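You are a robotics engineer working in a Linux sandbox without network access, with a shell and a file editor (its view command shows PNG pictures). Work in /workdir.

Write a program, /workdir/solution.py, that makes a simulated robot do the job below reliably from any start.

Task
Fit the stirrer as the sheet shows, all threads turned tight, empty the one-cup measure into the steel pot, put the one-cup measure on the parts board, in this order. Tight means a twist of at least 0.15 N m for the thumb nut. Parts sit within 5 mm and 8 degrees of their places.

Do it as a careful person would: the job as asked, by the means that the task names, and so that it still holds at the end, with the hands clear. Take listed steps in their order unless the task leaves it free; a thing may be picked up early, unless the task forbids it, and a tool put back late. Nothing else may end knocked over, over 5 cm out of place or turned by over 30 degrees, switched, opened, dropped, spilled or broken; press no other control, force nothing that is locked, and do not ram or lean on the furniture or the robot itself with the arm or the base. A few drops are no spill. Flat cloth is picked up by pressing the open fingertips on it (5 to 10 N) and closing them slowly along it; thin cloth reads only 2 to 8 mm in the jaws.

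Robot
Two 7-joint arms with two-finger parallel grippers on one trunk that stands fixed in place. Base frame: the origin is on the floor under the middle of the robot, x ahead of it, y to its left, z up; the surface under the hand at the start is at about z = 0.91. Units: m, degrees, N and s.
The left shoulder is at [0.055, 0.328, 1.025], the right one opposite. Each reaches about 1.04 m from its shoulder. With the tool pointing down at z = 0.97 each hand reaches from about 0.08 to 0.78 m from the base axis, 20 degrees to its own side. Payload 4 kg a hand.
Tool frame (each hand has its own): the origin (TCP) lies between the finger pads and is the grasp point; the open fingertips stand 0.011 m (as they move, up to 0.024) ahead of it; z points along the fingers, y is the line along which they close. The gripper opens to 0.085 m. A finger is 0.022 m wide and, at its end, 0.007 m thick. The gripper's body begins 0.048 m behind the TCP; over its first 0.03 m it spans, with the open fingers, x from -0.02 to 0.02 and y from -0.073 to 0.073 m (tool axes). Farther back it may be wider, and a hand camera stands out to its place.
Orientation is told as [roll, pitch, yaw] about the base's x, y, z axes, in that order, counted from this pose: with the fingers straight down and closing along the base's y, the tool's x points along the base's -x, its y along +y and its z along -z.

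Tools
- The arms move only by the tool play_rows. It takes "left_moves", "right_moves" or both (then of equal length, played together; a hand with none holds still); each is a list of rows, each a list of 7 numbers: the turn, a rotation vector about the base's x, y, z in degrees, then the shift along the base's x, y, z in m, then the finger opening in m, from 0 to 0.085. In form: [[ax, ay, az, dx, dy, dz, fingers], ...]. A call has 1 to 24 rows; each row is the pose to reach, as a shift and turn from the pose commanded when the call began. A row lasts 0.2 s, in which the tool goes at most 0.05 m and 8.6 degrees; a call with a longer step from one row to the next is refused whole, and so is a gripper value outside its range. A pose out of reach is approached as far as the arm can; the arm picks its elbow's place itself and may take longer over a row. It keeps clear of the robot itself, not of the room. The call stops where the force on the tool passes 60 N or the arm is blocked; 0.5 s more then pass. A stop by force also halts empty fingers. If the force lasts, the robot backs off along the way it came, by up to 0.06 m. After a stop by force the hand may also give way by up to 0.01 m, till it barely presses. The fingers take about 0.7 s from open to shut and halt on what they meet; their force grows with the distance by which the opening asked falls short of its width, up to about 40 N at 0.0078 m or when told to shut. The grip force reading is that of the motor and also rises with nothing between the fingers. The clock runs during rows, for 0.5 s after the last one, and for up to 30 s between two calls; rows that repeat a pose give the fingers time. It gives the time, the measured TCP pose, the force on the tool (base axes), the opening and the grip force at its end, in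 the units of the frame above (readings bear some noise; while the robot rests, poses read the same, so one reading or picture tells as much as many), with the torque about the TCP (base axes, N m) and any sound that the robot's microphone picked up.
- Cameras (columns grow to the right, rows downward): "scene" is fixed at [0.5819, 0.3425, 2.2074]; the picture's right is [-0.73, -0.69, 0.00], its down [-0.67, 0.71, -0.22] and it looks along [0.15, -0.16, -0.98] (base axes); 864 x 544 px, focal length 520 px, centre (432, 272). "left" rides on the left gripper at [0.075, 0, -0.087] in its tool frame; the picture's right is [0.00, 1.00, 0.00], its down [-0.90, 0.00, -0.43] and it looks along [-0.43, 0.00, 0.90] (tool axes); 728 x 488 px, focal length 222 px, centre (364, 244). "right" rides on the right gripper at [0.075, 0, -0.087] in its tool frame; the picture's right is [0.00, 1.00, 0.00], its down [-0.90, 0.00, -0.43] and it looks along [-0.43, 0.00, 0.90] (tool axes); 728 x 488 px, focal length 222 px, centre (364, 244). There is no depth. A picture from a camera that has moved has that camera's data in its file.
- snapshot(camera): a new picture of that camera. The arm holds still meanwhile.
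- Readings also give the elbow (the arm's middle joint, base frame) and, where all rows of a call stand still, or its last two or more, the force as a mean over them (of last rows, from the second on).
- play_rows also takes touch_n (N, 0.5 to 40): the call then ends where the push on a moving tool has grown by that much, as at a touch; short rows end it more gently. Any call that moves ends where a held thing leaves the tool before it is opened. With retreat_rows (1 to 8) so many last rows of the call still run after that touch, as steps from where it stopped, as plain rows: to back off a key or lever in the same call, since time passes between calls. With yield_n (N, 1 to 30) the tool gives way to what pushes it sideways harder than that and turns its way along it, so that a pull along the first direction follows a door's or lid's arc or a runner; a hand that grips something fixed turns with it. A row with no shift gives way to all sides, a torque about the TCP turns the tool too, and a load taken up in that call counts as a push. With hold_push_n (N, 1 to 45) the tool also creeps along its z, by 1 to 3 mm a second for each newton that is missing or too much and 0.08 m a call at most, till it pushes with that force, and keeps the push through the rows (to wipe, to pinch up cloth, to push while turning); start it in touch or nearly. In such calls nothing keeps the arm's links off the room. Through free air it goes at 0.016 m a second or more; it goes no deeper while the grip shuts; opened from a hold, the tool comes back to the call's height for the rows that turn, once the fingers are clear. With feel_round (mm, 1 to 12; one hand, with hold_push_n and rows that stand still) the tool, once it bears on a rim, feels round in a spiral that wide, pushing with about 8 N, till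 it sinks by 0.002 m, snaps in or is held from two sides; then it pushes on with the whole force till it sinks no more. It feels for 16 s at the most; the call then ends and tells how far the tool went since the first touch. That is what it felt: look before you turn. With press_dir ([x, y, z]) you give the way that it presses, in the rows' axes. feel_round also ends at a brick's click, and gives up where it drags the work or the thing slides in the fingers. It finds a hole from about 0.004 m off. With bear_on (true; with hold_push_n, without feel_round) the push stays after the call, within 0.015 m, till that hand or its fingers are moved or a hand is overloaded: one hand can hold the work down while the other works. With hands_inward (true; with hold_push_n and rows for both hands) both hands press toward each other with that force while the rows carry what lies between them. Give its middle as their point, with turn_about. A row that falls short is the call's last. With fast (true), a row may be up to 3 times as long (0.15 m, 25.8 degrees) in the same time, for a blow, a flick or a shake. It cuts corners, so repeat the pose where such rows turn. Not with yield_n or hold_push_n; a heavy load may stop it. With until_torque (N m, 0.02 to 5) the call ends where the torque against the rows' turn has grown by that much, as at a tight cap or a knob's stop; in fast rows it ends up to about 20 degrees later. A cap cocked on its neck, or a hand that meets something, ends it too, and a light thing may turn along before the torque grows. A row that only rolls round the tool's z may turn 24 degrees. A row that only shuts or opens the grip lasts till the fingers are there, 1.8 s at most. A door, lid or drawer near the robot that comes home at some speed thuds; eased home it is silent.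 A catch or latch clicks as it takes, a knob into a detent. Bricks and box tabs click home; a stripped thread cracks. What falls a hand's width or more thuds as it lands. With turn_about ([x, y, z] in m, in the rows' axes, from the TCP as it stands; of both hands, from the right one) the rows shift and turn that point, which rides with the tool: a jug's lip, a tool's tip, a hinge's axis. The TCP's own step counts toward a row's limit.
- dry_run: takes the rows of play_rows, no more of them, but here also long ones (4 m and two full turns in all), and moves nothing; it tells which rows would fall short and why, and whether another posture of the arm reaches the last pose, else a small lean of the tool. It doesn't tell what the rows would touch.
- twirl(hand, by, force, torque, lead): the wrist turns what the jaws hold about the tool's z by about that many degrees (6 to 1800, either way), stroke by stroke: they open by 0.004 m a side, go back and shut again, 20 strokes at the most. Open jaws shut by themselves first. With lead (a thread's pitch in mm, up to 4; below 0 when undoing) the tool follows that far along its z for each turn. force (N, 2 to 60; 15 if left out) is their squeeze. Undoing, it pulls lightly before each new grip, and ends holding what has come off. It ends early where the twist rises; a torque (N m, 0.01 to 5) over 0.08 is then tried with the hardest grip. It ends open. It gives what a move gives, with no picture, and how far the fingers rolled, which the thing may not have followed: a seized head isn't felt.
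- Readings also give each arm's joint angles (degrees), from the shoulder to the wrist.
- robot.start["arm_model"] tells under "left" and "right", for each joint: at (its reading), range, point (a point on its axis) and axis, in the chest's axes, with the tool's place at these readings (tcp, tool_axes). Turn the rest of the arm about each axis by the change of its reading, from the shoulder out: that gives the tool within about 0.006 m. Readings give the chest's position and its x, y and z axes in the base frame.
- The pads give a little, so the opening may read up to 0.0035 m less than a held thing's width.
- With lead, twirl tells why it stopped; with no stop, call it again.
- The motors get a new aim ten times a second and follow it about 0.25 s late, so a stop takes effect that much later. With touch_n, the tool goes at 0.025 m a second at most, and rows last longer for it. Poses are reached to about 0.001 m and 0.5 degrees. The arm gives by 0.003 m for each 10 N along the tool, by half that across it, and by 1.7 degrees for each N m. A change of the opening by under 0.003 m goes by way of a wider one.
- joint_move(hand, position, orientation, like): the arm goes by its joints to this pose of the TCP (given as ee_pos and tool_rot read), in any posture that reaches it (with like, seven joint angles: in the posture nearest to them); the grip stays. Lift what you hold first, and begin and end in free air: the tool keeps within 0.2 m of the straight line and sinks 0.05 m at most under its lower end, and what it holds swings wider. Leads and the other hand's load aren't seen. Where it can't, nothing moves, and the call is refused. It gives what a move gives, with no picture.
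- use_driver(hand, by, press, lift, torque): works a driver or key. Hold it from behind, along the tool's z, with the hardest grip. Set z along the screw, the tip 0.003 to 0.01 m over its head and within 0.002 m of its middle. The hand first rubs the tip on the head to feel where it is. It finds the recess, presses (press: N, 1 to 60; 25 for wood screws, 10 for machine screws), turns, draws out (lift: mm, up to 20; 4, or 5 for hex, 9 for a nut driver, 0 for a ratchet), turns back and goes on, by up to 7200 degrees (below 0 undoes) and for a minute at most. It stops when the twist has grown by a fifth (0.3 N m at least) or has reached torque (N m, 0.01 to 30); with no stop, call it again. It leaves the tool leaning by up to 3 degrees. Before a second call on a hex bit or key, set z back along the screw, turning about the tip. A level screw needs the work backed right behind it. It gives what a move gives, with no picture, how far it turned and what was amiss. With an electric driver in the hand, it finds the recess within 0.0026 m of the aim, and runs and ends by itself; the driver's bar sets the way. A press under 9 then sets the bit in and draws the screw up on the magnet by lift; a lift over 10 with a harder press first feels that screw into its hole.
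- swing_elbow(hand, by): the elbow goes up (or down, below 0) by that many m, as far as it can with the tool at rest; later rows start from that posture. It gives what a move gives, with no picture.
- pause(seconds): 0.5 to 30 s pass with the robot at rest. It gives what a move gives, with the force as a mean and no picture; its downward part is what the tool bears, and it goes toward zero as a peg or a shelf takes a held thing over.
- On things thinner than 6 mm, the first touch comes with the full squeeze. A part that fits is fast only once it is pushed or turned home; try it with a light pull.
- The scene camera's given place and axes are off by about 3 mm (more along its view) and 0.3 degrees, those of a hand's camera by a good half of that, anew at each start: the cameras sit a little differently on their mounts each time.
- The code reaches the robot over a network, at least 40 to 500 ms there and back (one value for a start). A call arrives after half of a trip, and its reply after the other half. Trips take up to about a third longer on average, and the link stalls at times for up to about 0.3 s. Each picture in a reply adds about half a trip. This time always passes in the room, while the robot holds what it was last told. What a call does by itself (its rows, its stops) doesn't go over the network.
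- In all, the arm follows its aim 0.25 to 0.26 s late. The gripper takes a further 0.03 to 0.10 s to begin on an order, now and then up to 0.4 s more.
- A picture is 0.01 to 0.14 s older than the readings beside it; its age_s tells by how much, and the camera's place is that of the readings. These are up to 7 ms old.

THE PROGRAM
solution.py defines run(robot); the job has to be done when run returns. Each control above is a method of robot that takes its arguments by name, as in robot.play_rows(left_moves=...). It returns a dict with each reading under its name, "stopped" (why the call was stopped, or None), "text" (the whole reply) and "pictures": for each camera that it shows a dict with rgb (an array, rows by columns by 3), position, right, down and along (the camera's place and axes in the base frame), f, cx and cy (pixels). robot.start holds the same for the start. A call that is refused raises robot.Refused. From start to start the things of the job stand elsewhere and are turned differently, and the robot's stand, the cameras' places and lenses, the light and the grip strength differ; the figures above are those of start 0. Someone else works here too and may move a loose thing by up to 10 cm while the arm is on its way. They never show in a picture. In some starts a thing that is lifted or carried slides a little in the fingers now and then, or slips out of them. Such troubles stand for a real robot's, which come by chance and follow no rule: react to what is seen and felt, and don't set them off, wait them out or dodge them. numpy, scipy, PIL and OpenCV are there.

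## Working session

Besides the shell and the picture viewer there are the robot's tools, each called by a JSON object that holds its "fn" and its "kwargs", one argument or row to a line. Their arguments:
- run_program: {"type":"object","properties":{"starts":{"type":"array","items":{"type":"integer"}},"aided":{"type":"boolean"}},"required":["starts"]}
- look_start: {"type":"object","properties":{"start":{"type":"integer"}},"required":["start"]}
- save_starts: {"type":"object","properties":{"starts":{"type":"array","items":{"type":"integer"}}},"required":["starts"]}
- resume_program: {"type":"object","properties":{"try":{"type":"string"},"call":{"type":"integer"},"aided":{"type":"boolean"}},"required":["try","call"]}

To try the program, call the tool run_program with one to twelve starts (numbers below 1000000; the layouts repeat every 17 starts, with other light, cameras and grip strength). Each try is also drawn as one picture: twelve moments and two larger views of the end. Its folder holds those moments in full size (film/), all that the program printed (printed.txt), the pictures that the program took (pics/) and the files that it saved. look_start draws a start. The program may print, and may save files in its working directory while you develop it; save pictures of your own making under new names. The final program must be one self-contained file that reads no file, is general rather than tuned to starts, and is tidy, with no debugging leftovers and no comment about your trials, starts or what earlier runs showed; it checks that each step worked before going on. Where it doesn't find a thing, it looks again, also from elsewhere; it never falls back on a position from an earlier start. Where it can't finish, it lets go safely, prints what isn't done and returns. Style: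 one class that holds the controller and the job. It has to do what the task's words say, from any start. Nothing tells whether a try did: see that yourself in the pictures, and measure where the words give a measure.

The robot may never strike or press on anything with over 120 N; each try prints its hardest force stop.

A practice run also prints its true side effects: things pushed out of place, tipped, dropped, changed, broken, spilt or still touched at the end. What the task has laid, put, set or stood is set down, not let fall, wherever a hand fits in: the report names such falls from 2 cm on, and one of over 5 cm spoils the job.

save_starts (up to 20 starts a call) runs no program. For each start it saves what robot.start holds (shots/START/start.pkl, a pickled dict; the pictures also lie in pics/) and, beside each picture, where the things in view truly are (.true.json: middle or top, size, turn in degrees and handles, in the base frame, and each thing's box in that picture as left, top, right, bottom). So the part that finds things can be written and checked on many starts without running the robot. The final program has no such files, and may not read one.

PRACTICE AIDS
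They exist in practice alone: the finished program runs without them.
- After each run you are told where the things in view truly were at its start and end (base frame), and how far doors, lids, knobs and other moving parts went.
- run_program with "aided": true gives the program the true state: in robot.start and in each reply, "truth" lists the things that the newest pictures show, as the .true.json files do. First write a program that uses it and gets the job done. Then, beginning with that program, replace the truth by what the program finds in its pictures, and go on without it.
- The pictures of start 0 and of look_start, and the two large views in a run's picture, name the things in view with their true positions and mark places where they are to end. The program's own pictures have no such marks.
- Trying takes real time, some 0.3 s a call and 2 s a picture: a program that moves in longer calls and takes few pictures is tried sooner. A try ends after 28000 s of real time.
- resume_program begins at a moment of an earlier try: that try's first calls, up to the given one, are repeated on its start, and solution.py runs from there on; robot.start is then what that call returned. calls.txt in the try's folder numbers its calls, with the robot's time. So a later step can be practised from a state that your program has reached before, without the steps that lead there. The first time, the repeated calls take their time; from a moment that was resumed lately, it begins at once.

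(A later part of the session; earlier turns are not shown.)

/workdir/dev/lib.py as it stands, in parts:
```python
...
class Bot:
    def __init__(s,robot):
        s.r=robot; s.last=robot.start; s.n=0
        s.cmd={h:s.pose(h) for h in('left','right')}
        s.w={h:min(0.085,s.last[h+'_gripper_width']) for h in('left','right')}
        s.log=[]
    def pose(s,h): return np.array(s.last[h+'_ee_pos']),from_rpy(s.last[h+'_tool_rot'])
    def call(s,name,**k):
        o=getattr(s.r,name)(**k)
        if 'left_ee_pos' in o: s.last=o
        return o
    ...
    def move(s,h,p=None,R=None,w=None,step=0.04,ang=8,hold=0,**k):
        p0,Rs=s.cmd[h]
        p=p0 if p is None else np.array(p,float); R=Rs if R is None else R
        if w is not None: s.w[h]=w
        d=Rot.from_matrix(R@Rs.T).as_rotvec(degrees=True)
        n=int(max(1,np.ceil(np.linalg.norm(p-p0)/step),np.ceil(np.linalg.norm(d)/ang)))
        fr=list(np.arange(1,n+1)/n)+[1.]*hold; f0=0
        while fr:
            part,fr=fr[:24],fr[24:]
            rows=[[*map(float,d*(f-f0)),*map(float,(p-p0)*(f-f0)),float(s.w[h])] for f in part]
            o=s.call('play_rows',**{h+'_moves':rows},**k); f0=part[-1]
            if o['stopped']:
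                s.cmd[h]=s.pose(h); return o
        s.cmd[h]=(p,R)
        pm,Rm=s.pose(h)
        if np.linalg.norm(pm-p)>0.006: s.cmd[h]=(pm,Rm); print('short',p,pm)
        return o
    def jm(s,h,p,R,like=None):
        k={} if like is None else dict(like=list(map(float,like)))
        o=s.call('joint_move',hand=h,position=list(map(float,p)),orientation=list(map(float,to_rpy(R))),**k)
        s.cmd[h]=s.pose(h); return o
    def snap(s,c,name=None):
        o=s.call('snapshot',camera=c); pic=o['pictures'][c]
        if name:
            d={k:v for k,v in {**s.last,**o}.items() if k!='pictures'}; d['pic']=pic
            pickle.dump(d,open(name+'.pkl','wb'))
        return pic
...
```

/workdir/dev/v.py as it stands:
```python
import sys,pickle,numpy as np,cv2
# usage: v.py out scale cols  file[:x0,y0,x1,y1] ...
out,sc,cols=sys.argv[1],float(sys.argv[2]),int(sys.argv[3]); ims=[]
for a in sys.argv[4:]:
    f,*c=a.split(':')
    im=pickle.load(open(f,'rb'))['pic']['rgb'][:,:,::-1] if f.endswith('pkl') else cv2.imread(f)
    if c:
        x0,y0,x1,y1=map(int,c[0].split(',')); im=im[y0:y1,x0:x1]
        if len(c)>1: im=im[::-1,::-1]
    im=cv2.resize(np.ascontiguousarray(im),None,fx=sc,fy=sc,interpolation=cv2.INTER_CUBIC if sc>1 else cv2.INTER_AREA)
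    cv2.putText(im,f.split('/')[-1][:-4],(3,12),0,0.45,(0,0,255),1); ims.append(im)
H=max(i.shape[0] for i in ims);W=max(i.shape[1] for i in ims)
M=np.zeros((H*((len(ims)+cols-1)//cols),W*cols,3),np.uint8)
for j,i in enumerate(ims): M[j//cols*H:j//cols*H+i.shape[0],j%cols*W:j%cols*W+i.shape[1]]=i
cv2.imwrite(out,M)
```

```bash
cd /workdir/dev; cat > core.py <<'EOF'
import cv2
import numpy as np
from scipy.ndimage import map_coordinates
from scipy.spatial.transform import Rotation

UP = np.array([0.0, 0.0, 1.0])
FINGERS_DOWN = np.diag([-1.0, 1.0, -1.0])
OPEN = 0.085

# A hand camera in its tool frame: place, and columns right, down, along.
MOUNT_AT = np.array([0.075, 0.0, -0.0874])
MOUNT_AXES = np.array([[0.0, -0.90276, -0.43016], [1.0, 0.0, 0.0], [0.0, -0.43016, 0.90276]])
# Edges of the open gripper as its camera sees them (tool frame, mm; one half, the other is mirrored).
GRIPPER_EDGES = 1e-3 * np.array([
    [11.05, -47.88, 6.81, 11.08, -42.20, 6.70], [8.99, -40.66, 6.21, -9.02, -42.66, 10.54],
    [-11.04, -42.75, 8.31, -11.01, -42.63, -25.04], [19.38, -29.13, -49.72, 19.37, -19.97, -60.38],
    [17.40, -13.04, -53.12, 17.37, -7.29, -53.11], [16.91, -6.22, -53.03, 16.96, -1.75, -54.27],
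    [13.47, -68.55, -67.46, 13.43, -71.66, -43.46], [19.60, -26.61, -70.00, 19.94, -36.78, -58.01],
    [6.21, -67.10, -32.76, 6.20, -61.87, -30.83]])


def vec(*values):
    return np.array(values, float)


def turn(rotvec):
    return Rotation.from_rotvec(rotvec, degrees=True).as_matrix()


def turn_of(matrix):
    return Rotation.from_matrix(matrix).as_rotvec(degrees=True)


def yaw(angle):
    return turn([0.0, 0.0, angle])


def heading(angle):
    return yaw(angle)[:, 0]


def bearing(v):
    return float(np.degrees(np.arctan2(v[1], v[0])))


def wrap(angle, period=360.0):
    return (angle + period / 2) % period - period / 2


def lean(azimuth, tilt):
    """Tool axes with the fingers leaning by tilt toward azimuth and the camera on top."""
    return yaw(azimuth) @ turn([0.0, -tilt, 0.0]) @ yaw(180.0) @ FINGERS_DOWN


class Core:
    def __init__(self, robot):
        self.robot = robot
        self.now = robot.start
        self.grip = {"left": OPEN, "right": OPEN}
        self.mount = {hand: (MOUNT_AT, MOUNT_AXES) for hand in self.grip}

    # ---- arms

    def call(self, name, **args):
        reply = getattr(self.robot, name)(**args)
        if "left_ee_pos" in reply:
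            self.now = reply
        return reply

    def pose(self, hand="left"):
        axes = Rotation.from_euler("xyz", self.now[hand + "_tool_rot"], degrees=True).as_matrix() @ FINGERS_DOWN
        return vec(*self.now[hand + "_ee_pos"]), axes

    def rows(self, steps, hand="left", **options):
        rows = [[*map(float, t), *map(float, s), float(self.grip[hand])] for t, s in steps]
        return self.call("play_rows", **{hand + "_moves": rows}, **options)

    def move(self, place=None, axes=None, hand="left", step=0.035, swing=7.0, rest=0, **options):
        start, begin = self.pose(hand)
        shift = np.zeros(3) if place is None else place - start
        spin = np.zeros(3) if axes is None else turn_of(axes @ begin.T)
        n = int(np.ceil(max(np.linalg.norm(shift) / step, np.linalg.norm(spin) / swing, 1)))
        speed = np.ones(n) if n < 3 else np.r_[0.35, 0.7, np.ones(n - 2), 0.7, 0.35]
        parts, done = list(np.cumsum(speed) / speed.sum()) + [1.0] * rest, 0.0
        while parts:
            some, parts = parts[:24], parts[24:]
            reply = self.rows([(spin * (k - done), shift * (k - done)) for k in some], hand, **options)
            done = some[-1]
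            if reply["stopped"]:
                break
        return reply["stopped"]

    def settle(self, place, axes, hand="left", within=0.0005, **options):
        self.move(place, axes, hand, rest=1, **options)
        for _ in range(3):
            here, now = self.pose(hand)
            if np.linalg.norm(here - place) < within and np.linalg.norm(turn_of(axes @ now.T)) < 0.4:
                break
            self.move(place, axes, hand, rest=1)

    def fingers(self, opening, hand="left"):
        self.grip[hand] = opening
        self.rows([(np.zeros(3), np.zeros(3))], hand)
        return self.now[hand + "_gripper_width"]

    # ---- pictures

    def view(self, picture, camera):
        axes = Rotation.from_matrix(np.stack([picture["right"], picture["down"], picture["along"]], 1)).as_matrix()
        view = {"at": np.array(picture["position"], float), "axes": axes, "f": picture["f"],
                "centre": vec(picture["cx"], picture["cy"]), "rgb": np.asarray(picture["rgb"], np.float32)[..., :3]}
        view["free"] = np.ones(view["rgb"].shape[:2], np.uint8)
        if camera in self.mount:
            tool = Rotation.from_matrix(axes @ MOUNT_AXES.T).as_matrix()
            tcp = view["at"] - tool @ MOUNT_AT
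            view.update(tcp=tcp, tool=tool, at=tcp + tool @ self.mount[camera][0], axes=tool @ self.mount[camera][1])
        return view

    def look(self, camera="left"):
        return self.view(self.call("snapshot", camera=camera)["pictures"][camera], camera)

    @staticmethod
    def project(view, points):
        local = (points - view["at"]) @ view["axes"]
        return local[..., :2] / np.maximum(local[..., 2:], 1e-3) * view["f"] + view["centre"] - 0.5

    @staticmethod
    def ring(radius, z=0.0, x=0.0, n=36, span=(0.0, 360.0)):
        """Points and counter-clockwise tangents of a level circle, as rows of six."""
        a = np.radians(np.linspace(*span, n, endpoint=False) + (span[1] - span[0]) / n / 2)
        return np.c_[x + radius * np.cos(a), radius * np.sin(a), z + 0 * a, -np.sin(a), np.cos(a), 0 * a]

    @staticmethod
    def line(a, b, n=10):
        a, b = vec(*a), vec(*b)
        return np.c_[np.linspace(a, b, n), np.tile((b - a) / np.linalg.norm(b - a), (n, 1))]

    @staticmethod
    def placed(edges, place, axes):
        return np.c_[edges[:, :3] @ axes.T + place, edges[:, 3:] @ axes.T]

    def edges_near(self, view, image, edges, sign, reach):
        """For each model point, the strongest step of the image across its edge within reach pixels."""
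        at = self.project(view, edges[:, :3])
        along = self.project(view, edges[:, :3] + 1e-4 * edges[:, 3:]) - at
        along /= np.linalg.norm(along, axis=1, keepdims=True) + 1e-12
        normal = np.c_[-along[:, 1], along[:, 0]]
        s = np.arange(-reach - 1.0, reach + 1.01, 0.25)
        grid = (at[:, None] + s[:, None] * normal[:, None]).astype(np.float32)
        profile = sum(cv2.remap(image, grid + (k * along[:, None]).astype(np.float32), None, cv2.INTER_CUBIC,
                                borderMode=cv2.BORDER_REPLICATE) for k in (-1, 0, 1)) / 3
        rise = profile[:, 6:] - profile[:, :-6]
        if rise.ndim == 3:
            rise = np.linalg.norm(rise, axis=2) / np.sqrt(rise.shape[2])
        else:
            rise = np.where(np.reshape(sign, (-1, 1)) == 0, abs(rise), rise * np.reshape(sign, (-1, 1)))
        k, i = rise[:, 1:-1].argmax(1) + 1, np.arange(len(at))
        a, b, c = rise[i, k - 1], rise[i, k], rise[i, k + 1]
        offset = s[k + 3] + 0.25 * np.clip(0.5 * (a - c) / np.minimum(a - 2 * b + c, -1e-9), -1, 1)
        free = cv2.remap(view["free"], at[None].astype(np.float32), None, cv2.INTER_NEAREST)[0] > 0
        return at + offset[:, None] * normal, normal, np.where((b >= a) & (b >= c) & (b > 0), b, 0.0), free

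    def fit(self, views, model, start, spread, sign=0, channel=None, reaches=(5, 3, 2, 1.5), strong=12.0):
        """Moves the model's parameters till its edges lie on those of the pictures.

        Gives the parameters and the share of the model's visible points that met an edge."""
        start, spread = np.array(start, float), np.array(spread, float)
        images = [view["rgb"] if channel is None else channel(view["rgb"]) for view in views]
        x = np.zeros(len(start) + 1)
        for reach in reaches:
            found = [self.edges_near(view, image, model(start + x[1:] * spread, view), sign, reach)
                     for view, image in zip(views, images)]
            target, normal, strength, free = (np.concatenate(part) for part in zip(*found))
            swell = np.tile(np.broadcast_to(sign, len(found[0][0])), len(views))

            def miss(x):
                at = np.concatenate([self.project(view, model(start + x[1:] * spread, view)[:, :3]) for view in views])
                return ((at - target) * normal).sum(1) + 0.2 * x[0] * swell

            for _ in range(4):
                r = miss(x)
                slope = np.stack([miss(x + 1e-3 * e) - r for e in np.eye(len(x))], 1) / 1e-3
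                weight = free * np.clip(strength / strong, 0, 1) ** 2 / (1 + (r / (0.25 * reach)) ** 2) / 0.5 ** 2
                x = x - np.linalg.solve(slope.T * weight @ slope + np.eye(len(x)), slope.T * weight @ r + x)
        met = free & (abs(miss(x)) < 0.8) & (strength > strong / 3)
        return start + x[1:] * spread, met.sum() / max(free.sum(), 0.3 * len(free))

    @staticmethod
    def grey(rgb):
        return rgb.mean(2)

    def calibrate(self, view, hand="left"):
        """Finds how the camera sits on its mount from the outline of the open gripper."""
        half = np.concatenate([self.line(e[:3], e[3:]) for e in GRIPPER_EDGES])
        edges = np.r_[half, half * [1, -1, 1, -1, 1, -1]]
        nominal = dict(view, at=MOUNT_AT, axes=MOUNT_AXES, free=np.ones_like(view["free"]))

        def model(x, _):
            return self.placed(edges, MOUNT_AT - turn(x[3:]).T @ (MOUNT_AT + x[:3]), turn(x[3:]).T)

        x, share = self.fit([nominal], model, np.zeros(6), [0.002] * 3 + [0.15] * 3, -1, self.grey, (12, 8, 4, 2, 1.5), 25.0)
        if share > 0.6:
            self.mount[hand] = (MOUNT_AT + x[:3], turn(x[3:]) @ MOUNT_AXES)
        return x,share
EOF
cat > dv.py <<'EOF'
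import pickle,glob,types,json
from core import *
np.set_printoptions(precision=4,suppress=True,linewidth=200)
def mk(): return Core(types.SimpleNamespace(start={}))
def ld(c,f,cam='left'):
    d=pickle.load(open('/workdir/runs/'+f+('' if f.endswith('pkl') else '.pkl'),'rb')); v=c.view(d['pic'],d.get('camera',cam)); v['d']=d; return v
def draw(c,v,E,sc=4,pad=15,box=None,gamma=0.8):
    uv=c.project(v,E[:,:3]); x0,y0=np.maximum(uv.min(0)-pad,0).astype(int); x1,y1=(uv.max(0)+pad).astype(int)
    if box: x0,y0,x1,y1=box
    im=cv2.resize((255*(v['rgb'][y0:y1,x0:x1,::-1]/255)**gamma).astype(np.uint8),None,fx=sc,fy=sc,interpolation=cv2.INTER_CUBIC)
    for u in uv: cv2.circle(im,tuple(np.round((u-[x0,y0]+.5)*sc-.5).astype(int)),1,(0,255,0),-1)
    return im
def tile(ims,cols,out='/tmp/a.png'):
    H=max(i.shape[0] for i in ims);W=max(i.shape[1] for i in ims)
    M=np.zeros((H*((len(ims)+cols-1)//cols),W*cols,3),np.uint8)
    for j,i in enumerate(ims): M[j//cols*H:j//cols*H+i.shape[0],j%cols*W:j%cols*W+i.shape[1]]=i
    cv2.imwrite(out,M)
EOF
cat > t1.py <<'EOF'
from dv import *
ims=[]
for s,pc in((0,(.769,.152)),(2,(.819,.152)),(3,(.769,.152))):
    c=mk(); 
    for i in(0,5):
        x,sh=c.calibrate(ld(c,f'004_start{s}/v{i:02d}')); print(MOUNT_AXES.T@x[:3]*1000,MOUNT_AXES.T@x[3:],sh)
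    print(np.load(f'cal{s}.npy')[:6])
    V=[ld(c,f'004_start{s}/v{i:02d}') for i in(0,2,3,12,14)]
    for v in V: v['free'][275:]=0
    m=lambda x,v: c.placed(c.ring(x[3],n=90),x[:3],np.eye(3))
    for z in(1.04,1.05):
        x,sh=c.fit(V,m,[*pc,z,.1025],[.003,.003,.01,.003]); print(x,sh)
    ims.append(draw(c,V[3],m(x,0),3))
tile(ims,3)
EOF
python3 t1.py
```

```text
[-0.2481  0.7666 -2.2662] [-0.0125  0.0212  0.0526] 0.9111111111111111
[-0.1335  0.7172 -2.205 ] [-0.0543 -0.0199  0.0681] 0.9111111111111111
[-0.2087  0.8605 -2.6227  0.0482 -0.0196  0.0155]
[0.7678 0.1528 1.0442 0.1027] 0.5300261096605744
[0.7692 0.1498 1.0451 0.1048] 0.7736842105263158
[-0.2483  0.7576 -0.1034] [-0.0155 -0.0786 -0.0854] 0.8611111111111112
[-0.3818  0.7063 -0.0899] [-0.0366  0.0138 -0.1009] 0.8333333333333334
[-0.3991  0.2008  0.1154 -0.1463 -0.0712 -0.0825]
[0.8127 0.1484 1.05   0.0991] 0.45363408521303256
[0.8195 0.1496 1.0472 0.1041] 0.7035175879396985
[1.4838 2.3462 1.3618] [-0.0953  0.2111  0.1533] 0.8944444444444445
[1.529  2.3307 1.3622] [-0.0816  0.1936  0.1596] 0.9
[ 1.7132  2.6491  1.4682 -0.0944  0.1734  0.1737]
[0.7696 0.15   1.0465 0.104 ] 0.6923076923076923
[0.7698 0.1499 1.0467 0.1041] 0.7347480106100795
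```

View /tmp/a.png

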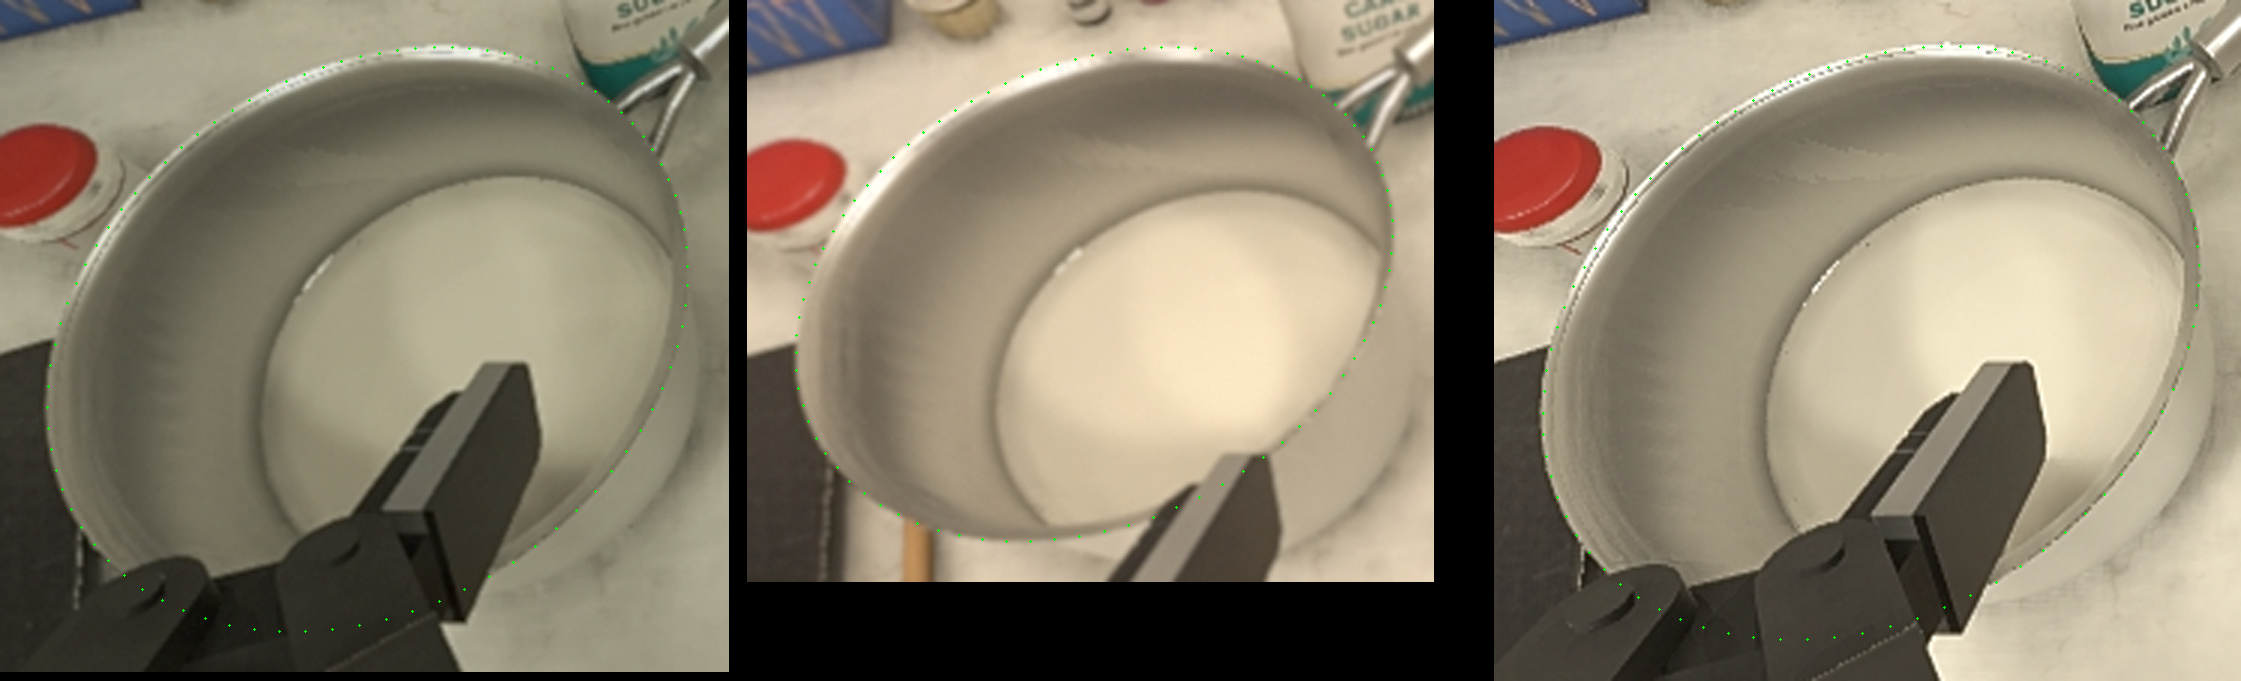

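```bash
cd /workdir/dev; cat > k2.py <<'EOF'
from dv import *
SH=vec(.055,.328,1.025)
def posture(p,R,sh=SH):
    w=p-0.3095*R[:,2]; d=w-sh; D=np.linalg.norm(d); a,b=.421,.3145
    if D>a+b: return D,0,0
    el=np.arcsin(d[2]/D)-np.arccos((b*b+D*D-a*a)/(2*b*D)); az=bearing(d)
    z=yaw(-az)@R[:,2]
    return D,np.degrees(el-np.arctan2(z[2],z[0])),np.degrees(np.arcsin(z[1]))
if __name__=='__main__':
  for i in range(17):
    T={t['name']:t for t in json.load(open(f'../shots/{i}/pics/000_scene.true.json'))['things'] if 'centre' in t}
    g=lambda n,z:vec(*T[n]['centre'][:2],z)
    pot=g('steel pot',1.08)-0.096*heading(-64)
    s=f'{i:2d} pot {pot[:2].round(2)}'
    for t in(40,50):
        s+=' |br%d %.3f %3.0f %3.0f'%(t,*posture(g('stirrer bridge',.955),lean(T['stirrer bridge']['yaw'],t)))+' / %.3f %3.0f %3.0f'%posture(pot+.03*UP,lean(26,t))
    for n,z in(('stirring paddle',1.03),('crank arm',.965),('thumb nut',.945),('milk thermometer',1.05)):
        p=g(n,z); s+=' |%s %.2f %3.0f'%(n[:5],*posture(p,lean(bearing(p-SH),40))[:2])
    p=pot+.08*heading(26)+.11*UP; s+=' |th %.3f'%posture(p,lean(bearing(p-SH),40))[0]+' %.3f'%posture(p,lean(bearing(p-SH),50))[0]
    print(s)
EOF
python3 k2.py
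```

```text
 0 pot [0.77 0.15] |br40 0.652  50 -34 / 0.678  64  31 |br50 0.626  37 -43 / 0.640  47  39 |stirr 0.44  18 |crank 0.46  10 |thumb 0.52  14 |milk  0.61  36 |th 0.722 0.669
 1 pot [0.77 0.25] |br40 0.621  47 -35 / 0.645  55  26 |br50 0.597  36 -45 / 0.603  37  33 |stirr 0.42  17 |crank 0.42   7 |thumb 0.48   9 |milk  0.57  31 |th 0.712 0.659
 2 pot [0.82 0.15] |br40 0.704  60 -33 / 0.718  74  30 |br50 0.677  44 -42 / 0.680  53  38 |stirr 0.49  21 |crank 0.51  15 |thumb 0.57  20 |milk  0.67  44 |th 0.763 0.711
 3 pot [0.77 0.15] |br40 0.652  47 -32 / 0.678  64  31 |br50 0.622  31 -40 / 0.640  47  39 |stirr 0.45  18 |crank 0.47  11 |thumb 0.54  16 |milk  0.64  39 |th 0.722 0.669
 4 pot [0.67 0.2 ] |br40 0.554  31 -30 / 0.582  52  30 |br50 0.521  16 -39 / 0.542  37  39 |stirr 0.37  15 |crank 0.40   5 |thumb 0.46   8 |milk  0.56  30 |th 0.636 0.582
 5 pot [0.72 0.3 ] |br40 0.534  39 -37 / 0.593  47  24 |br50 0.511  29 -47 / 0.548  30  31 |stirr 0.35  15 |crank 0.33   1 |thumb 0.39   1 |milk  0.49  24 |th 0.671 0.617
 6 pot [0.72 0.25] |br40 0.589  38 -32 / 0.605  50  27 |br50 0.560  24 -41 / 0.562  34  35 |stirr 0.39  16 |crank 0.41   6 |thumb 0.48   9 |milk  0.58  31 |th 0.672 0.618
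 7 pot [0.67 0.2 ] |br40 0.512  31 -34 / 0.582  52  30 |br50 0.483  18 -43 / 0.542  37  39 |stirr 0.33  16 |crank 0.34   1 |thumb 0.39   2 |milk  0.50  25 |th 0.636 0.582
 8 pot [0.72 0.1 ] |br40 0.659  44 -28 / 0.661  65  33 |br50 0.625  26 -35 / 0.627  51  43 |stirr 0.46  19 |crank 0.51  14 |thumb 0.57  20 |milk  0.67  45 |th 0.690 0.637
 9 pot [0.72 0.25] |br40 0.564  37 -34 / 0.605  50  27 |br50 0.536  24 -43 / 0.562  34  35 |stirr 0.37  15 |crank 0.38   4 |thumb 0.44   6 |milk  0.54  28 |th 0.672 0.618
10 pot [0.72 0.2 ] |br40 0.585  38 -32 / 0.620  55  29 |br50 0.555  24 -41 / 0.580  39  38 |stirr 0.39  16 |crank 0.41   6 |thumb 0.47   8 |milk  0.57  31 |th 0.675 0.622
11 pot [0.77 0.3 ] |br40 0.587  47 -37 / 0.635  51  23 |br50 0.566  39 -48 / 0.590  33  30 |stirr 0.38  16 |crank 0.37   3 |thumb 0.42   4 |milk  0.51  26 |th 0.711 0.658
12 pot [0.72 0.2 ] |br40 0.599  38 -31 / 0.620  55  29 |br50 0.568  23 -40 / 0.580  39  38 |stirr 0.40  16 |crank 0.43   8 |thumb 0.49  11 |milk  0.59  33 |th 0.675 0.622
13 pot [0.72 0.25] |br40 0.567  39 -35 / 0.605  50  27 |br50 0.540  27 -44 / 0.562  34  35 |stirr 0.37  15 |crank 0.38   4 |thumb 0.44   5 |milk  0.54  28 |th 0.672 0.618
14 pot [0.77 0.1 ] |br40 0.697  55 -30 / 0.699  71  32 |br50 0.666  37 -39 / 0.663  54  41 |stirr 0.49  21 |crank 0.52  16 |thumb 0.59  22 |milk  0.68  48 |th 0.730 0.678
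15 pot [0.82 0.15] |br40 0.698  57 -32 / 0.718  74  30 |br50 0.670  41 -41 / 0.680  53  38 |stirr 0.49  21 |crank 0.51  15 |thumb 0.58  20 |milk  0.67  45 |th 0.763 0.711
16 pot [0.82 0.25] |br40 0.658  53 -35 / 0.687  62  25 |br50 0.633  41 -45 / 0.645  42  32 |stirr 0.45  18 |crank 0.45   9 |thumb 0.51  13 |milk  0.61  35 |th 0.754 0.702
```

```bash
cd /workdir/dev; cat > harness.py <<'EOF'

import pickle, json
from scipy.spatial.transform import Rotation as _R
np.set_printoptions(precision=4,suppress=True,linewidth=200)
class Dev(Core):
    def __init__(s,robot):
        s.f=open('log.txt','w'); s.n=0; s.T={}; s.k=0
        st=robot.start
        super().__init__(robot); s.upd(st)
        for h in s.grip:
            if st[h+'_finger_force']>5: s.grip[h]=0.0
    def upd(s,o):
        for t in o.get('truth',[]):
            s.T[t['name']+('_top' if 'top' in t else '')]=t
    def log(s,*a): print(*a,file=s.f,flush=True)
    def call(s,name,**k):
        o=super().call(name,**k); s.upd(o); s.n+=1
        h='right' if ('right_moves' in k and 'left_moves' not in k) or k.get('hand')=='right' else 'left'
        if name not in('snapshot','dry_run'):
            extra=[l for l in o['text'].split('\n') if not l.startswith(('left_','right_','chest','t:','left joints','right joints'))]
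            s.log('  #%d'%s.n,name[:4],h[0],'t',o['t'],o[h+'_ee_pos'],o[h+'_tool_rot'],'F',o[h+'_ft_force'],'T',o[h+'_wrist_torque'],'w',o[h+'_gripper_width'],o[h+'_finger_force'],'q',[round(q) for q in o[h+'_joint angles']],*extra)
        else: s.lastpic=o
        return o
    def look(s,camera='left',name=None):
        v=super().look(camera); o=s.lastpic; s.k+=1; name='p%03d'%s.k+('_'+name if name else '')
        d={k:x for k,x in {**s.now,**o}.items() if k!='pictures'}; d['pic']=o['pictures'][camera]; d['camera']=camera; d['mount']=s.mount; d['grip']=dict(s.grip)
        pickle.dump(d,open(name+'.pkl','wb')); s.log('  #%d'%s.n,'pic',name); return v
    def tr(s,*names):
        for n in names:
            t=s.T[n]; s.log('TRUE',n,t['centre'],t['yaw'],t['tilt'],t['foot_top_z'])
    def c(s,n,z=None):
        p=vec(*s.T[n]['centre'])
        if z is not None: p[2]=z
        return p
    def jm(s,h,p,R,like):
        return s.call('joint_move',hand=h,position=list(map(float,p)),orientation=list(map(float,_R.from_matrix(R@FINGERS_DOWN).as_euler('xyz',degrees=True))),like=list(map(float,like)))
    def down(s,d,f=4,step=0.001,**k):
        n=int(np.ceil(d/step))
        while n>0:
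            m=min(n,24); o=s.rows([(np.zeros(3),-UP*step*(i+1)) for i in range(m)],touch_n=f,**k); n-=m
            if o['stopped']: return True
        return False
    def push(s,f,n=8,**k): return s.rows([(np.zeros(3),np.zeros(3))]*n,hold_push_n=f,press_dir=[0,0,-1],**k)
EOF
cat > mk.sh <<'EOF'
#!/bin/bash
cat /workdir/dev/core.py /workdir/dev/harness.py /workdir/dev/$1 > /workdir/solution.py
EOF
cat > e4.py <<'EOF'
def run(robot):
    s=Dev(robot); SH=vec(.055,.328,1.025)
    s.move(vec(.33,-.58,1.2),None,'right')
    s.jm('left',vec(.55,.25,1.22),lean(-10,30),[9,4,0,78,0,68,0])
    s.calibrate(s.look(name='cal'))
    pot=s.c('steel pot',0)-0.096*heading(-64)+vec(.001,-.002,0)
    p=s.c('stirring paddle',1.02); az=bearing(pot-SH); a0=az+(s.T['stirring paddle']['yaw']+64)
    az=-32; a0=az+(s.T['stirring paddle']['yaw']+64); R=lean(a0,40)
    s.move(p+.08*UP,R); s.settle(p,R); s.look(name='pad'); s.fingers(0.0); s.move(p+.15*UP,R)
    R=lean(az,40); s.move(pot+1.17*UP,R); s.look(name='padover'); s.settle(pot+1.045*UP,R); s.down(0.02); s.fingers(OPEN); s.look(name='padin'); s.tr('stirring paddle')
    s.move(pot+1.16*UP,R); s.look(name='pot')
    p=s.c('stirrer bridge',0.953); R=lean(s.T['stirrer bridge']['yaw'],45)
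    s.move(p+.2*UP,R); s.move(p+.06*UP-.03*heading(-90),R); s.look(name='br0');  s.grip['left']=0.06; s.settle(p,R); s.look(name='br1'); s.fingers(0.0); s.look(name='br2'); s.tr('stirrer bridge')
    s.move(p+.2*UP,R)
    R=lean(26,45); s.move(pot+1.14*UP,R); s.settle(pot+1.11*UP,R); s.look(name='br3'); s.tr('stirrer bridge')
    s.jm('right',vec(.62,-.08,1.03),lean(50,85),[-15,40,-15,90,-80,60,120]); s.look('right','side'); 
    s.settle(pot+1.095*UP,R); s.look(name='br4'); s.down(0.04); s.look(name='br5'); s.look('right','side');s.tr('stirrer bridge','stirring paddle')
EOF
./mk.sh e4.py
```

```text
(no output)
```

{"fn": "run_program", "kwargs": {
  "starts": [0],
  "aided": true
}}

```text
start 0: the program ran to its end; ended at 105 s after 47 calls; force stops 0; side effects: stir bridge is still touched; stir probe is still touched; picture: runs/005_start0/film.png
truly, at the start (base frame, m): stirring paddle middle [0.516, -0.01, 0.992], turned -48.0 degrees; stirrer bridge middle [0.576, -0.21, 0.934], turned -93.0 degrees; crank arm middle [0.458, -0.146, 0.94], turned -85.0 degrees; milk thermometer middle [0.474, -0.3, 0.98], turned -93.0 degrees; thumb nut middle [0.471, -0.228, 0.926], turned -93.0 degrees; one-cup measure middle [0.479, 0.244, 0.936], turned 26.0 degrees; steel pot middle [0.811, 0.066, 1.0], turned -64.0 degrees; parts board top [0.51, -0.135, 0.918], turned -93.0 degrees; parts board middle [0.51, -0.135, 0.939], turned -93.0 degrees; kitchen scale tare button middle [0.674, 0.38, 0.929], slid to -0.0 (shut 0.0, open 0.002); cooker oven dial middle [0.39, 0.63, 0.833], turned to 0.0 degrees (shut 0.0, open 260.0); glass measuring jug middle [0.757, -0.323, 0.968], turned -78.0 degrees; top left drawer unit drawer middle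 [0.622, 0.222, 0.779], slid to 0.0 (shut 0.0, open 0.475); kitchen scale middle [0.76, 0.435, 0.919], turned -90.0 degrees
truly, at the end (base frame, m): stirring paddle middle [0.769, 0.149, 1.007], turned -63.0 degrees; stirrer bridge middle [0.769, 0.15, 1.046], turned 26.0 degrees; crank arm middle [0.458, -0.146, 0.94], turned -85.0 degrees; thumb nut middle [0.471, -0.228, 0.926], turned -93.0 degrees; one-cup measure middle [0.479, 0.244, 0.936], turned 26.0 degrees; steel pot middle [0.811, 0.066, 1.0], turned -64.0 degrees; parts board top [0.51, -0.135, 0.918], turned -93.0 degrees; black pot trivet middle [0.77, 0.15, 0.919], turned -90.0 degrees; parts board middle [0.51, -0.135, 0.939], turned -93.0 degrees; short wooden spoon middle [0.76, 0.312, 0.918], turned 0.0 degrees; open sugar bag middle [0.955, 0.02, 0.979], turned -82.0 degrees; glass milk bottle middle [0.849, -0.198, 1.036], turned -90.0 degrees; short whisk middle [0.87, -0.072, 0.937], turned 2.0 degrees; milk bottle cap middle [0.849, -0.198, 1.158], turned -90.0 degrees; kitchen scale tare button middle [0.674, 0.38, 0.929], slid to -0.0 (shut 0.0, open 0.002); dial middle [0.945, 0.35, 0.958], turned to 0.0 degrees (shut 0.0, open 355.0)
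truly, parts that move: kitchen scale tare button slides from 0 (shut) to 2 (open) mm: -0 at the start, -0 to -0 on the way, -0 at the end; cooker oven dial turns from 0 (shut) to 260 (open) degrees: 0 at the start, 0 to 0 on the way, 0 at the end; top left drawer unit drawer slides from 0 (shut) to 475 (open) mm: 0 at the start, 0 to 0 on the way, 0 at the end; dial turns from 0 (shut) to 355 (open) degrees: 0 at the start, 0 to 0 on the way, 0 at the end
```

```bash
cd /workdir/runs/005_start0; tail -32 log.txt | cut -c1-260; ls *.pkl;  python3 ../../dev/v.py /tmp/a.png 1 2 *br1.pkl *br3.pkl *_side.pkl
```

```text
TRUE stirring paddle [0.77, 0.151, 1.007] -63.0 0 [0.933, 1.081]
  #21 play l t 45.9 [0.7699, 0.1505, 1.1599] [0.2, 40.2, 148.4] F [-0.3, -0.5, 0.6] T [0.0, 0.03, 0.02] w 0.0854 0.0 q [-4, 36, -28, 52, 4, 56, 18]
  #22 pic p005_pot
  #23 play l t 51.1 [0.5759, -0.213, 1.1538] [-0.2, 44.7, 87.0] F [-0.2, -0.2, 0.3] T [0.05, 0.01, 0.03] w 0.0854 0.1 q [22, 52, -45, 29, 2, 76, 50]
  #24 play l t 53.5 [0.5768, -0.1774, 1.013] [0.3, 45.1, 86.8] F [-0.4, 0.1, 0.6] T [0.04, -0.01, 0.04] w 0.0854 0.1 q [9, 54, -50, 59, 1, 52, 59]
  #25 pic p006_br0
  #26 play l t 55.8 [0.574, -0.2085, 0.955] [0.0, 45.3, 87.0] F [0.7, 0.7, 0.4] T [0.04, 0.01, 0.02] w 0.0604 0.0 q [12, 59, -48, 61, 2, 45, 59]
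  #27 play l t 57.2 [0.5767, -0.2108, 0.9521] [-0.5, 44.9, 86.6] F [0.0, -0.4, -0.2] T [0.02, 0.02, -0.01] w 0.0604 0.1 q [13, 59, -48, 60, 2, 45, 59]
  #28 play l t 58.5 [0.5767, -0.2097, 0.9527] [0.5, 44.9, 87.3] F [0.1, 0.1, 0.4] T [-0.02, 0.02, -0.01] w 0.0604 0.0 q [13, 59, -48, 60, 2, 46, 59]
  #29 play l t 60.7 [0.5754, -0.2109, 0.9527] [0.0, 45.2, 87.0] F [0.0, 0.6, 0.5] T [0.01, -0.01, -0.04] w 0.0604 0.1 q [12, 59, -48, 60, 2, 45, 59]
  #30 pic p007_br1
  #31 play l t 63.0 [0.5757, -0.2108, 0.9529] [-0.1, 45.3, 87.0] F [-0.1, -0.1, -0.5] T [0.07, -0.02, 0.0] w 0.0341 40.2 q [12, 59, -48, 60, 2, 45, 59]
  #32 pic p008_br2
TRUE stirrer bridge [0.576, -0.21, 0.934] -93.0 0 [0.924, 0.944]
  #33 play l t 66.3 [0.5766, -0.2094, 1.1509] [0.0, 44.6, 87.1] F [-0.3, -0.2, -1.2] T [-0.01, 0.02, 0.0] w 0.0341 40.4 q [21, 52, -46, 30, 2, 75, 50]
  #34 play l t 71.0 [0.7681, 0.1495, 1.1402] [0.0, 45.0, -154.0] F [-1.0, -0.1, -1.0] T [-0.01, 0.0, -0.02] w 0.0341 39.7 q [34, 40, 15, 49, 27, 64, -57]
  #35 play l t 72.4 [0.7705, 0.1512, 1.1091] [-0.1, 45.0, -154.1] F [0.2, 0.4, -0.9] T [0.02, 0.02, 0.01] w 0.0341 40.0 q [35, 40, 16, 54, 28, 59, -60]
  #36 play l t 73.8 [0.7706, 0.1494, 1.1102] [-0.1, 45.1, -154.2] F [0.3, -0.5, -0.3] T [-0.02, 0.03, 0.0] w 0.0341 39.8 q [35, 40, 16, 54, 28, 60, -60]
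  #37 play l t 75.2 [0.77, 0.1506, 1.1105] [-0.1, 45.1, -154.1] F [-0.3, 0.0, -1.5] T [-0.04, -0.01, 0.01] w 0.0341 40.3 q [35, 40, 16, 54, 28, 59, -60]
  #38 play l t 76.5 [0.77, 0.1506, 1.1103] [-0.1, 45.1, -154.1] F [0.3, 0.2, -0.5] T [0.01, 0.0, -0.02] w 0.0341 39.9 q [35, 40, 16, 54, 28, 59, -60]
  #39 pic p009_br3
TRUE stirrer bridge [0.769, 0.15, 1.091] 26.0 0 [1.081, 1.102]
  #40 join r t 91.9 [0.6262, -0.0871, 1.0619] [16.3, 87.6, -113.9] F [0.0, 0.7, 0.8] T [0.02, -0.03, -0.03] w 0.0853 0.0 q [5, 36, 5, 122, -128, 76, 162] the right wrist leant on something, up to 66 N hardest press of base, trunk or arm so far: 65 N stops so f
  #41 pic p010_side
  #42 play l t 94.0 [0.77, 0.1504, 1.0947] [-0.1, 45.1, -154.1] F [0.4, -0.9, -0.4] T [0.0, -0.01, 0.01] w 0.0341 39.8 q [36, 40, 16, 57, 28, 57, -61] the right wrist leant on something, up to 7 N hardest press of base, trunk or arm so far: 65 N stops so far: 
  #43 pic p011_br4
  #44 play l t 100.5 [0.7691, 0.1499, 1.0709] [-0.1, 45.1, -154.1] F [0.3, -0.5, -0.8] T [0.0, 0.03, -0.01] w 0.0341 40.5 q [36, 41, 17, 60, 29, 54, -64] the right wrist leant on something, up to 7 N hardest press of base, trunk or arm so far: 65 N stops so fa
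  #45 play l t 103.5 [0.77, 0.15, 1.0649] [-0.1, 45.3, -154.1] F [-0.4, 0.4, 0.1] T [0.05, -0.06, -0.03] w 0.0341 40.1 q [36, 41, 18, 61, 29, 53, -64] the right wrist leant on something, up to 7 N hardest press of base, trunk or arm so far: 65 N stops so far: 
  #46 pic p012_br5
  #47 pic p013_side
TRUE stirrer bridge [0.769, 0.15, 1.046] 26.0 0 [1.036, 1.056]
TRUE stirring paddle [0.769, 0.149, 1.007] -63.0 0 [0.933, 1.081]
p001_cal.pkl
p002_pad.pkl
p003_padover.pkl
p004_padin.pkl
p005_pot.pkl
p006_br0.pkl
p007_br1.pkl
p008_br2.pkl
p009_br3.pkl
p010_side.pkl
p011_br4.pkl
p012_br5.pkl
p013_side.pkl
```

View /tmp/a.png

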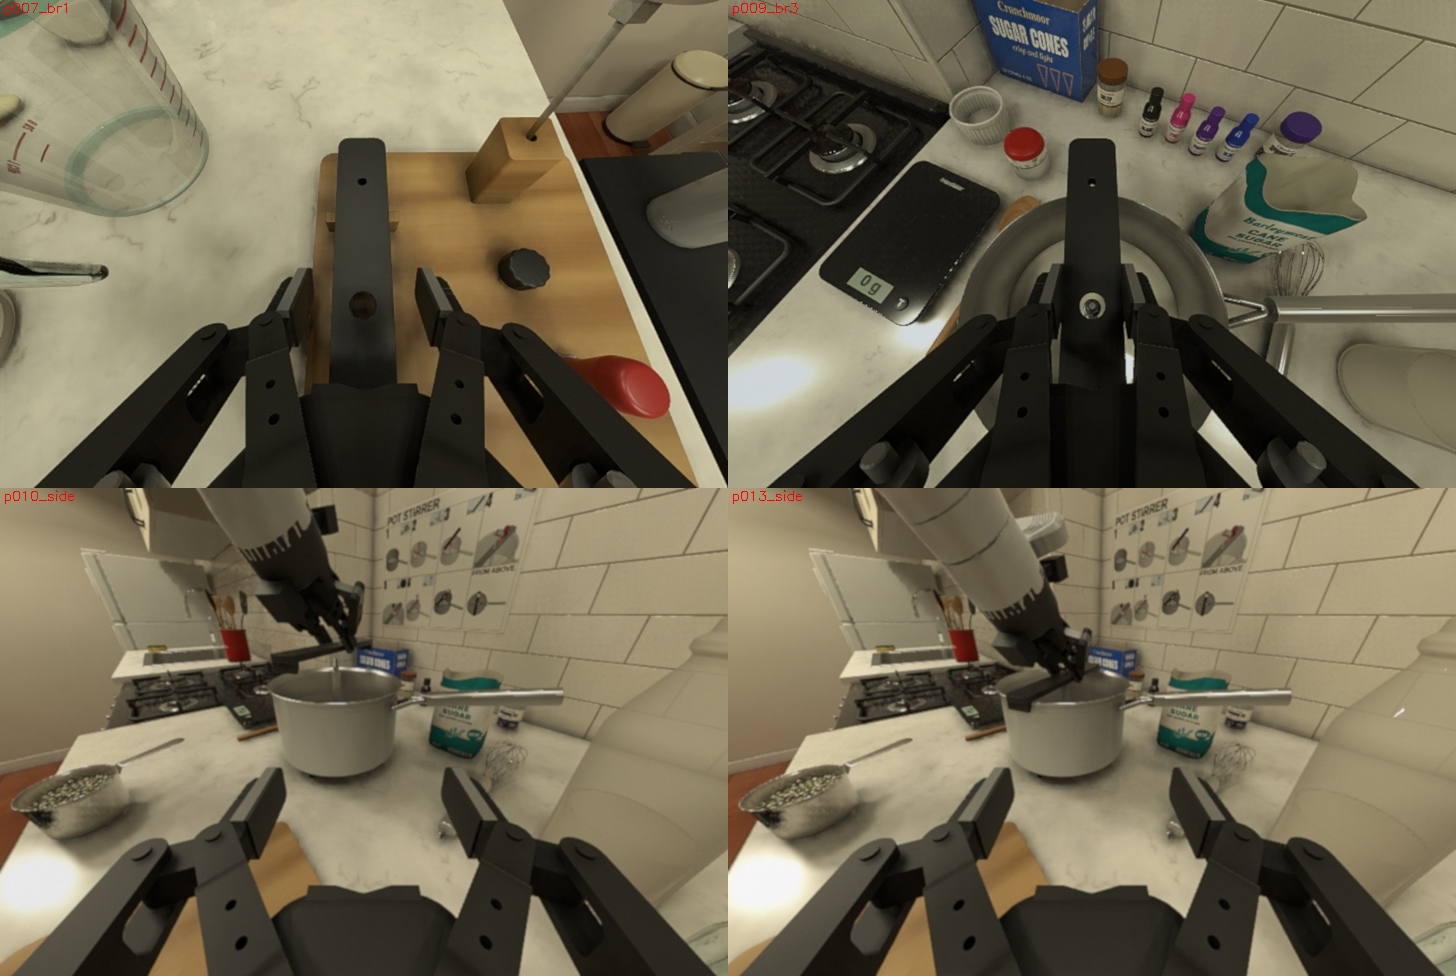

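```bash
cd /workdir/dev; grep -E "#45|#18|#19" ../runs/005_start0/log.txt | cut -c150-900; cat > e5.py <<'EOF'
def run(robot):
    s=Dev(robot); SH=vec(.055,.328,1.025); s.log(list(robot.start))
    pot=vec(.77,.15,0); R=lean(26,45)
    s.settle(pot+1.095*UP,R); s.down(0.04); s.push(12); s.look(name='br5'); s.tr('stirrer bridge','stirring paddle')
    s.move(s.pose()[0]+.005*UP,None); s.tr('stirrer bridge'); s.look(name='pull');s.tr('stirrer bridge'); s.down(0.01)
    s.fingers(0.06); s.move(pot+1.12*UP,R); s.fingers(OPEN); s.calibrate(s.look(name='cal'));  s.tr('stirrer bridge','stirring paddle')
    s.move(pot+1.09*UP-.02*heading(26),R); s.look(name='shaft')
    s.move(pot+1.16*UP,R)
    c=vec(.458,-.146,0); y=-85; knob=c+.022*heading(y); hole=c-.023*heading(y)
    R=lean(-40,35); s.move(knob+1.15*UP,R); s.move(knob+1.0*UP-.02*heading(-40),R); s.look(name='cr0')
    s.move(knob+.96*UP-.03*heading(-40),R); s.look(name='cr0')
    s.grip['left']=0.05; s.settle(knob+.956*UP,R); s.look(name='cr1'); s.fingers(0.0); s.look(name='cr2'); s.tr('crank arm')
    s.move(knob+1.15*UP,R); R=lean(-40+22,35); k=pot+.045*heading(-63); s.move(k+1.15*UP,R); s.settle(k+1.126*UP,R); s.look(name='cr3'); s.tr('crank arm','stirring paddle')
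    s.down(0.04,3); s.look(name='cr4'); s.tr('crank arm','stirring paddle')
    s.push(8); s.look(name='cr5'); s.tr('crank arm','stirring paddle')
EOF
./mk.sh e5.py
```

```text
9] stopped in row 13 (left hand): the force on the tool changed by as much as was asked; the commanded pose now lies on the row's line, as far along as the tool got

] the right wrist leant on something, up to 7 N hardest press of base, trunk or arm so far: 65 N stops so far: 1 stopped in row 10 (left hand): the force on the tool changed by as much as was asked; the commanded pose now lies on the row's line, as far along as the tool got
```

{"fn": "resume_program", "kwargs": {
  "try": "005_start0",
  "call": 38,
  "aided": true
}}

```text
start 0: the program ran to its end; ended at 143 s after 40 calls; force stops 0; side effects: stir paddle is still touched; stir bridge is still touched; picture: runs/006_start0/film.png
truly, at the start (base frame, m): stirring paddle middle [0.516, -0.01, 0.992], turned -48.0 degrees; stirrer bridge middle [0.576, -0.21, 0.934], turned -93.0 degrees; crank arm middle [0.458, -0.146, 0.94], turned -85.0 degrees; milk thermometer middle [0.474, -0.3, 0.98], turned -93.0 degrees; thumb nut middle [0.471, -0.228, 0.926], turned -93.0 degrees; one-cup measure middle [0.479, 0.244, 0.936], turned 26.0 degrees; steel pot middle [0.811, 0.066, 1.0], turned -64.0 degrees; parts board top [0.51, -0.135, 0.918], turned -93.0 degrees; parts board middle [0.51, -0.135, 0.939], turned -93.0 degrees; kitchen scale tare button middle [0.674, 0.38, 0.929], slid to -0.0 (shut 0.0, open 0.002); cooker oven dial middle [0.39, 0.63, 0.833], turned to 0.0 degrees (shut 0.0, open 260.0); glass measuring jug middle [0.757, -0.323, 0.968], turned -78.0 degrees; top left drawer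 unit drawer middle [0.622, 0.222, 0.779], slid to 0.0 (shut 0.0, open 0.475); kitchen scale middle [0.76, 0.435, 0.919], turned -90.0 degrees
truly, at the end (base frame, m): stirring paddle middle [0.769, 0.151, 1.007], turned -63.0 degrees; stirrer bridge middle [0.768, 0.15, 1.06], turned 26.0 degrees; crank arm middle [0.502, -0.168, 0.94], turned -70.0 degrees; milk thermometer middle [0.474, -0.3, 0.98], turned -93.0 degrees; thumb nut middle [0.471, -0.228, 0.926], turned -93.0 degrees; one-cup measure middle [0.479, 0.244, 0.936], turned 26.0 degrees; steel pot middle [0.811, 0.066, 1.0], turned -64.0 degrees; parts board top [0.51, -0.135, 0.918], turned -93.0 degrees; black pot trivet middle [0.77, 0.15, 0.919], turned -90.0 degrees; open sugar bag middle [0.955, 0.02, 0.979], turned -82.0 degrees; short whisk middle [0.87, -0.072, 0.937], turned 2.0 degrees; short wooden spoon middle [0.76, 0.312, 0.918], turned 0.0 degrees; dial middle [0.945, 0.35, 0.958], turned to 0.0 degrees (shut 0.0, open 355.0); kitchen timer middle [0.945, 0.35, 0.927], turned -90.0 degrees; glass milk bottle middle [0.849, -0.198, 1.036], turned -90.0 degrees; kitchen scale tare button middle [0.674, 0.38, 0.929], slid to -0.0 (shut 0.0, open 0.002)
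truly, parts that move: kitchen scale tare button slides from 0 (shut) to 2 (open) mm: -0 at the start, -0 to -0 on the way, -0 at the end; cooker oven dial turns from 0 (shut) to 260 (open) degrees: 0 at the start, 0 to 0 on the way, 0 at the end; top left drawer unit drawer slides from 0 (shut) to 475 (open) mm: 0 at the start, 0 to 0 on the way, 0 at the end; dial turns from 0 (shut) to 355 (open) degrees: 0 at the start, 0 to 0 on the way, 0 at the end
```

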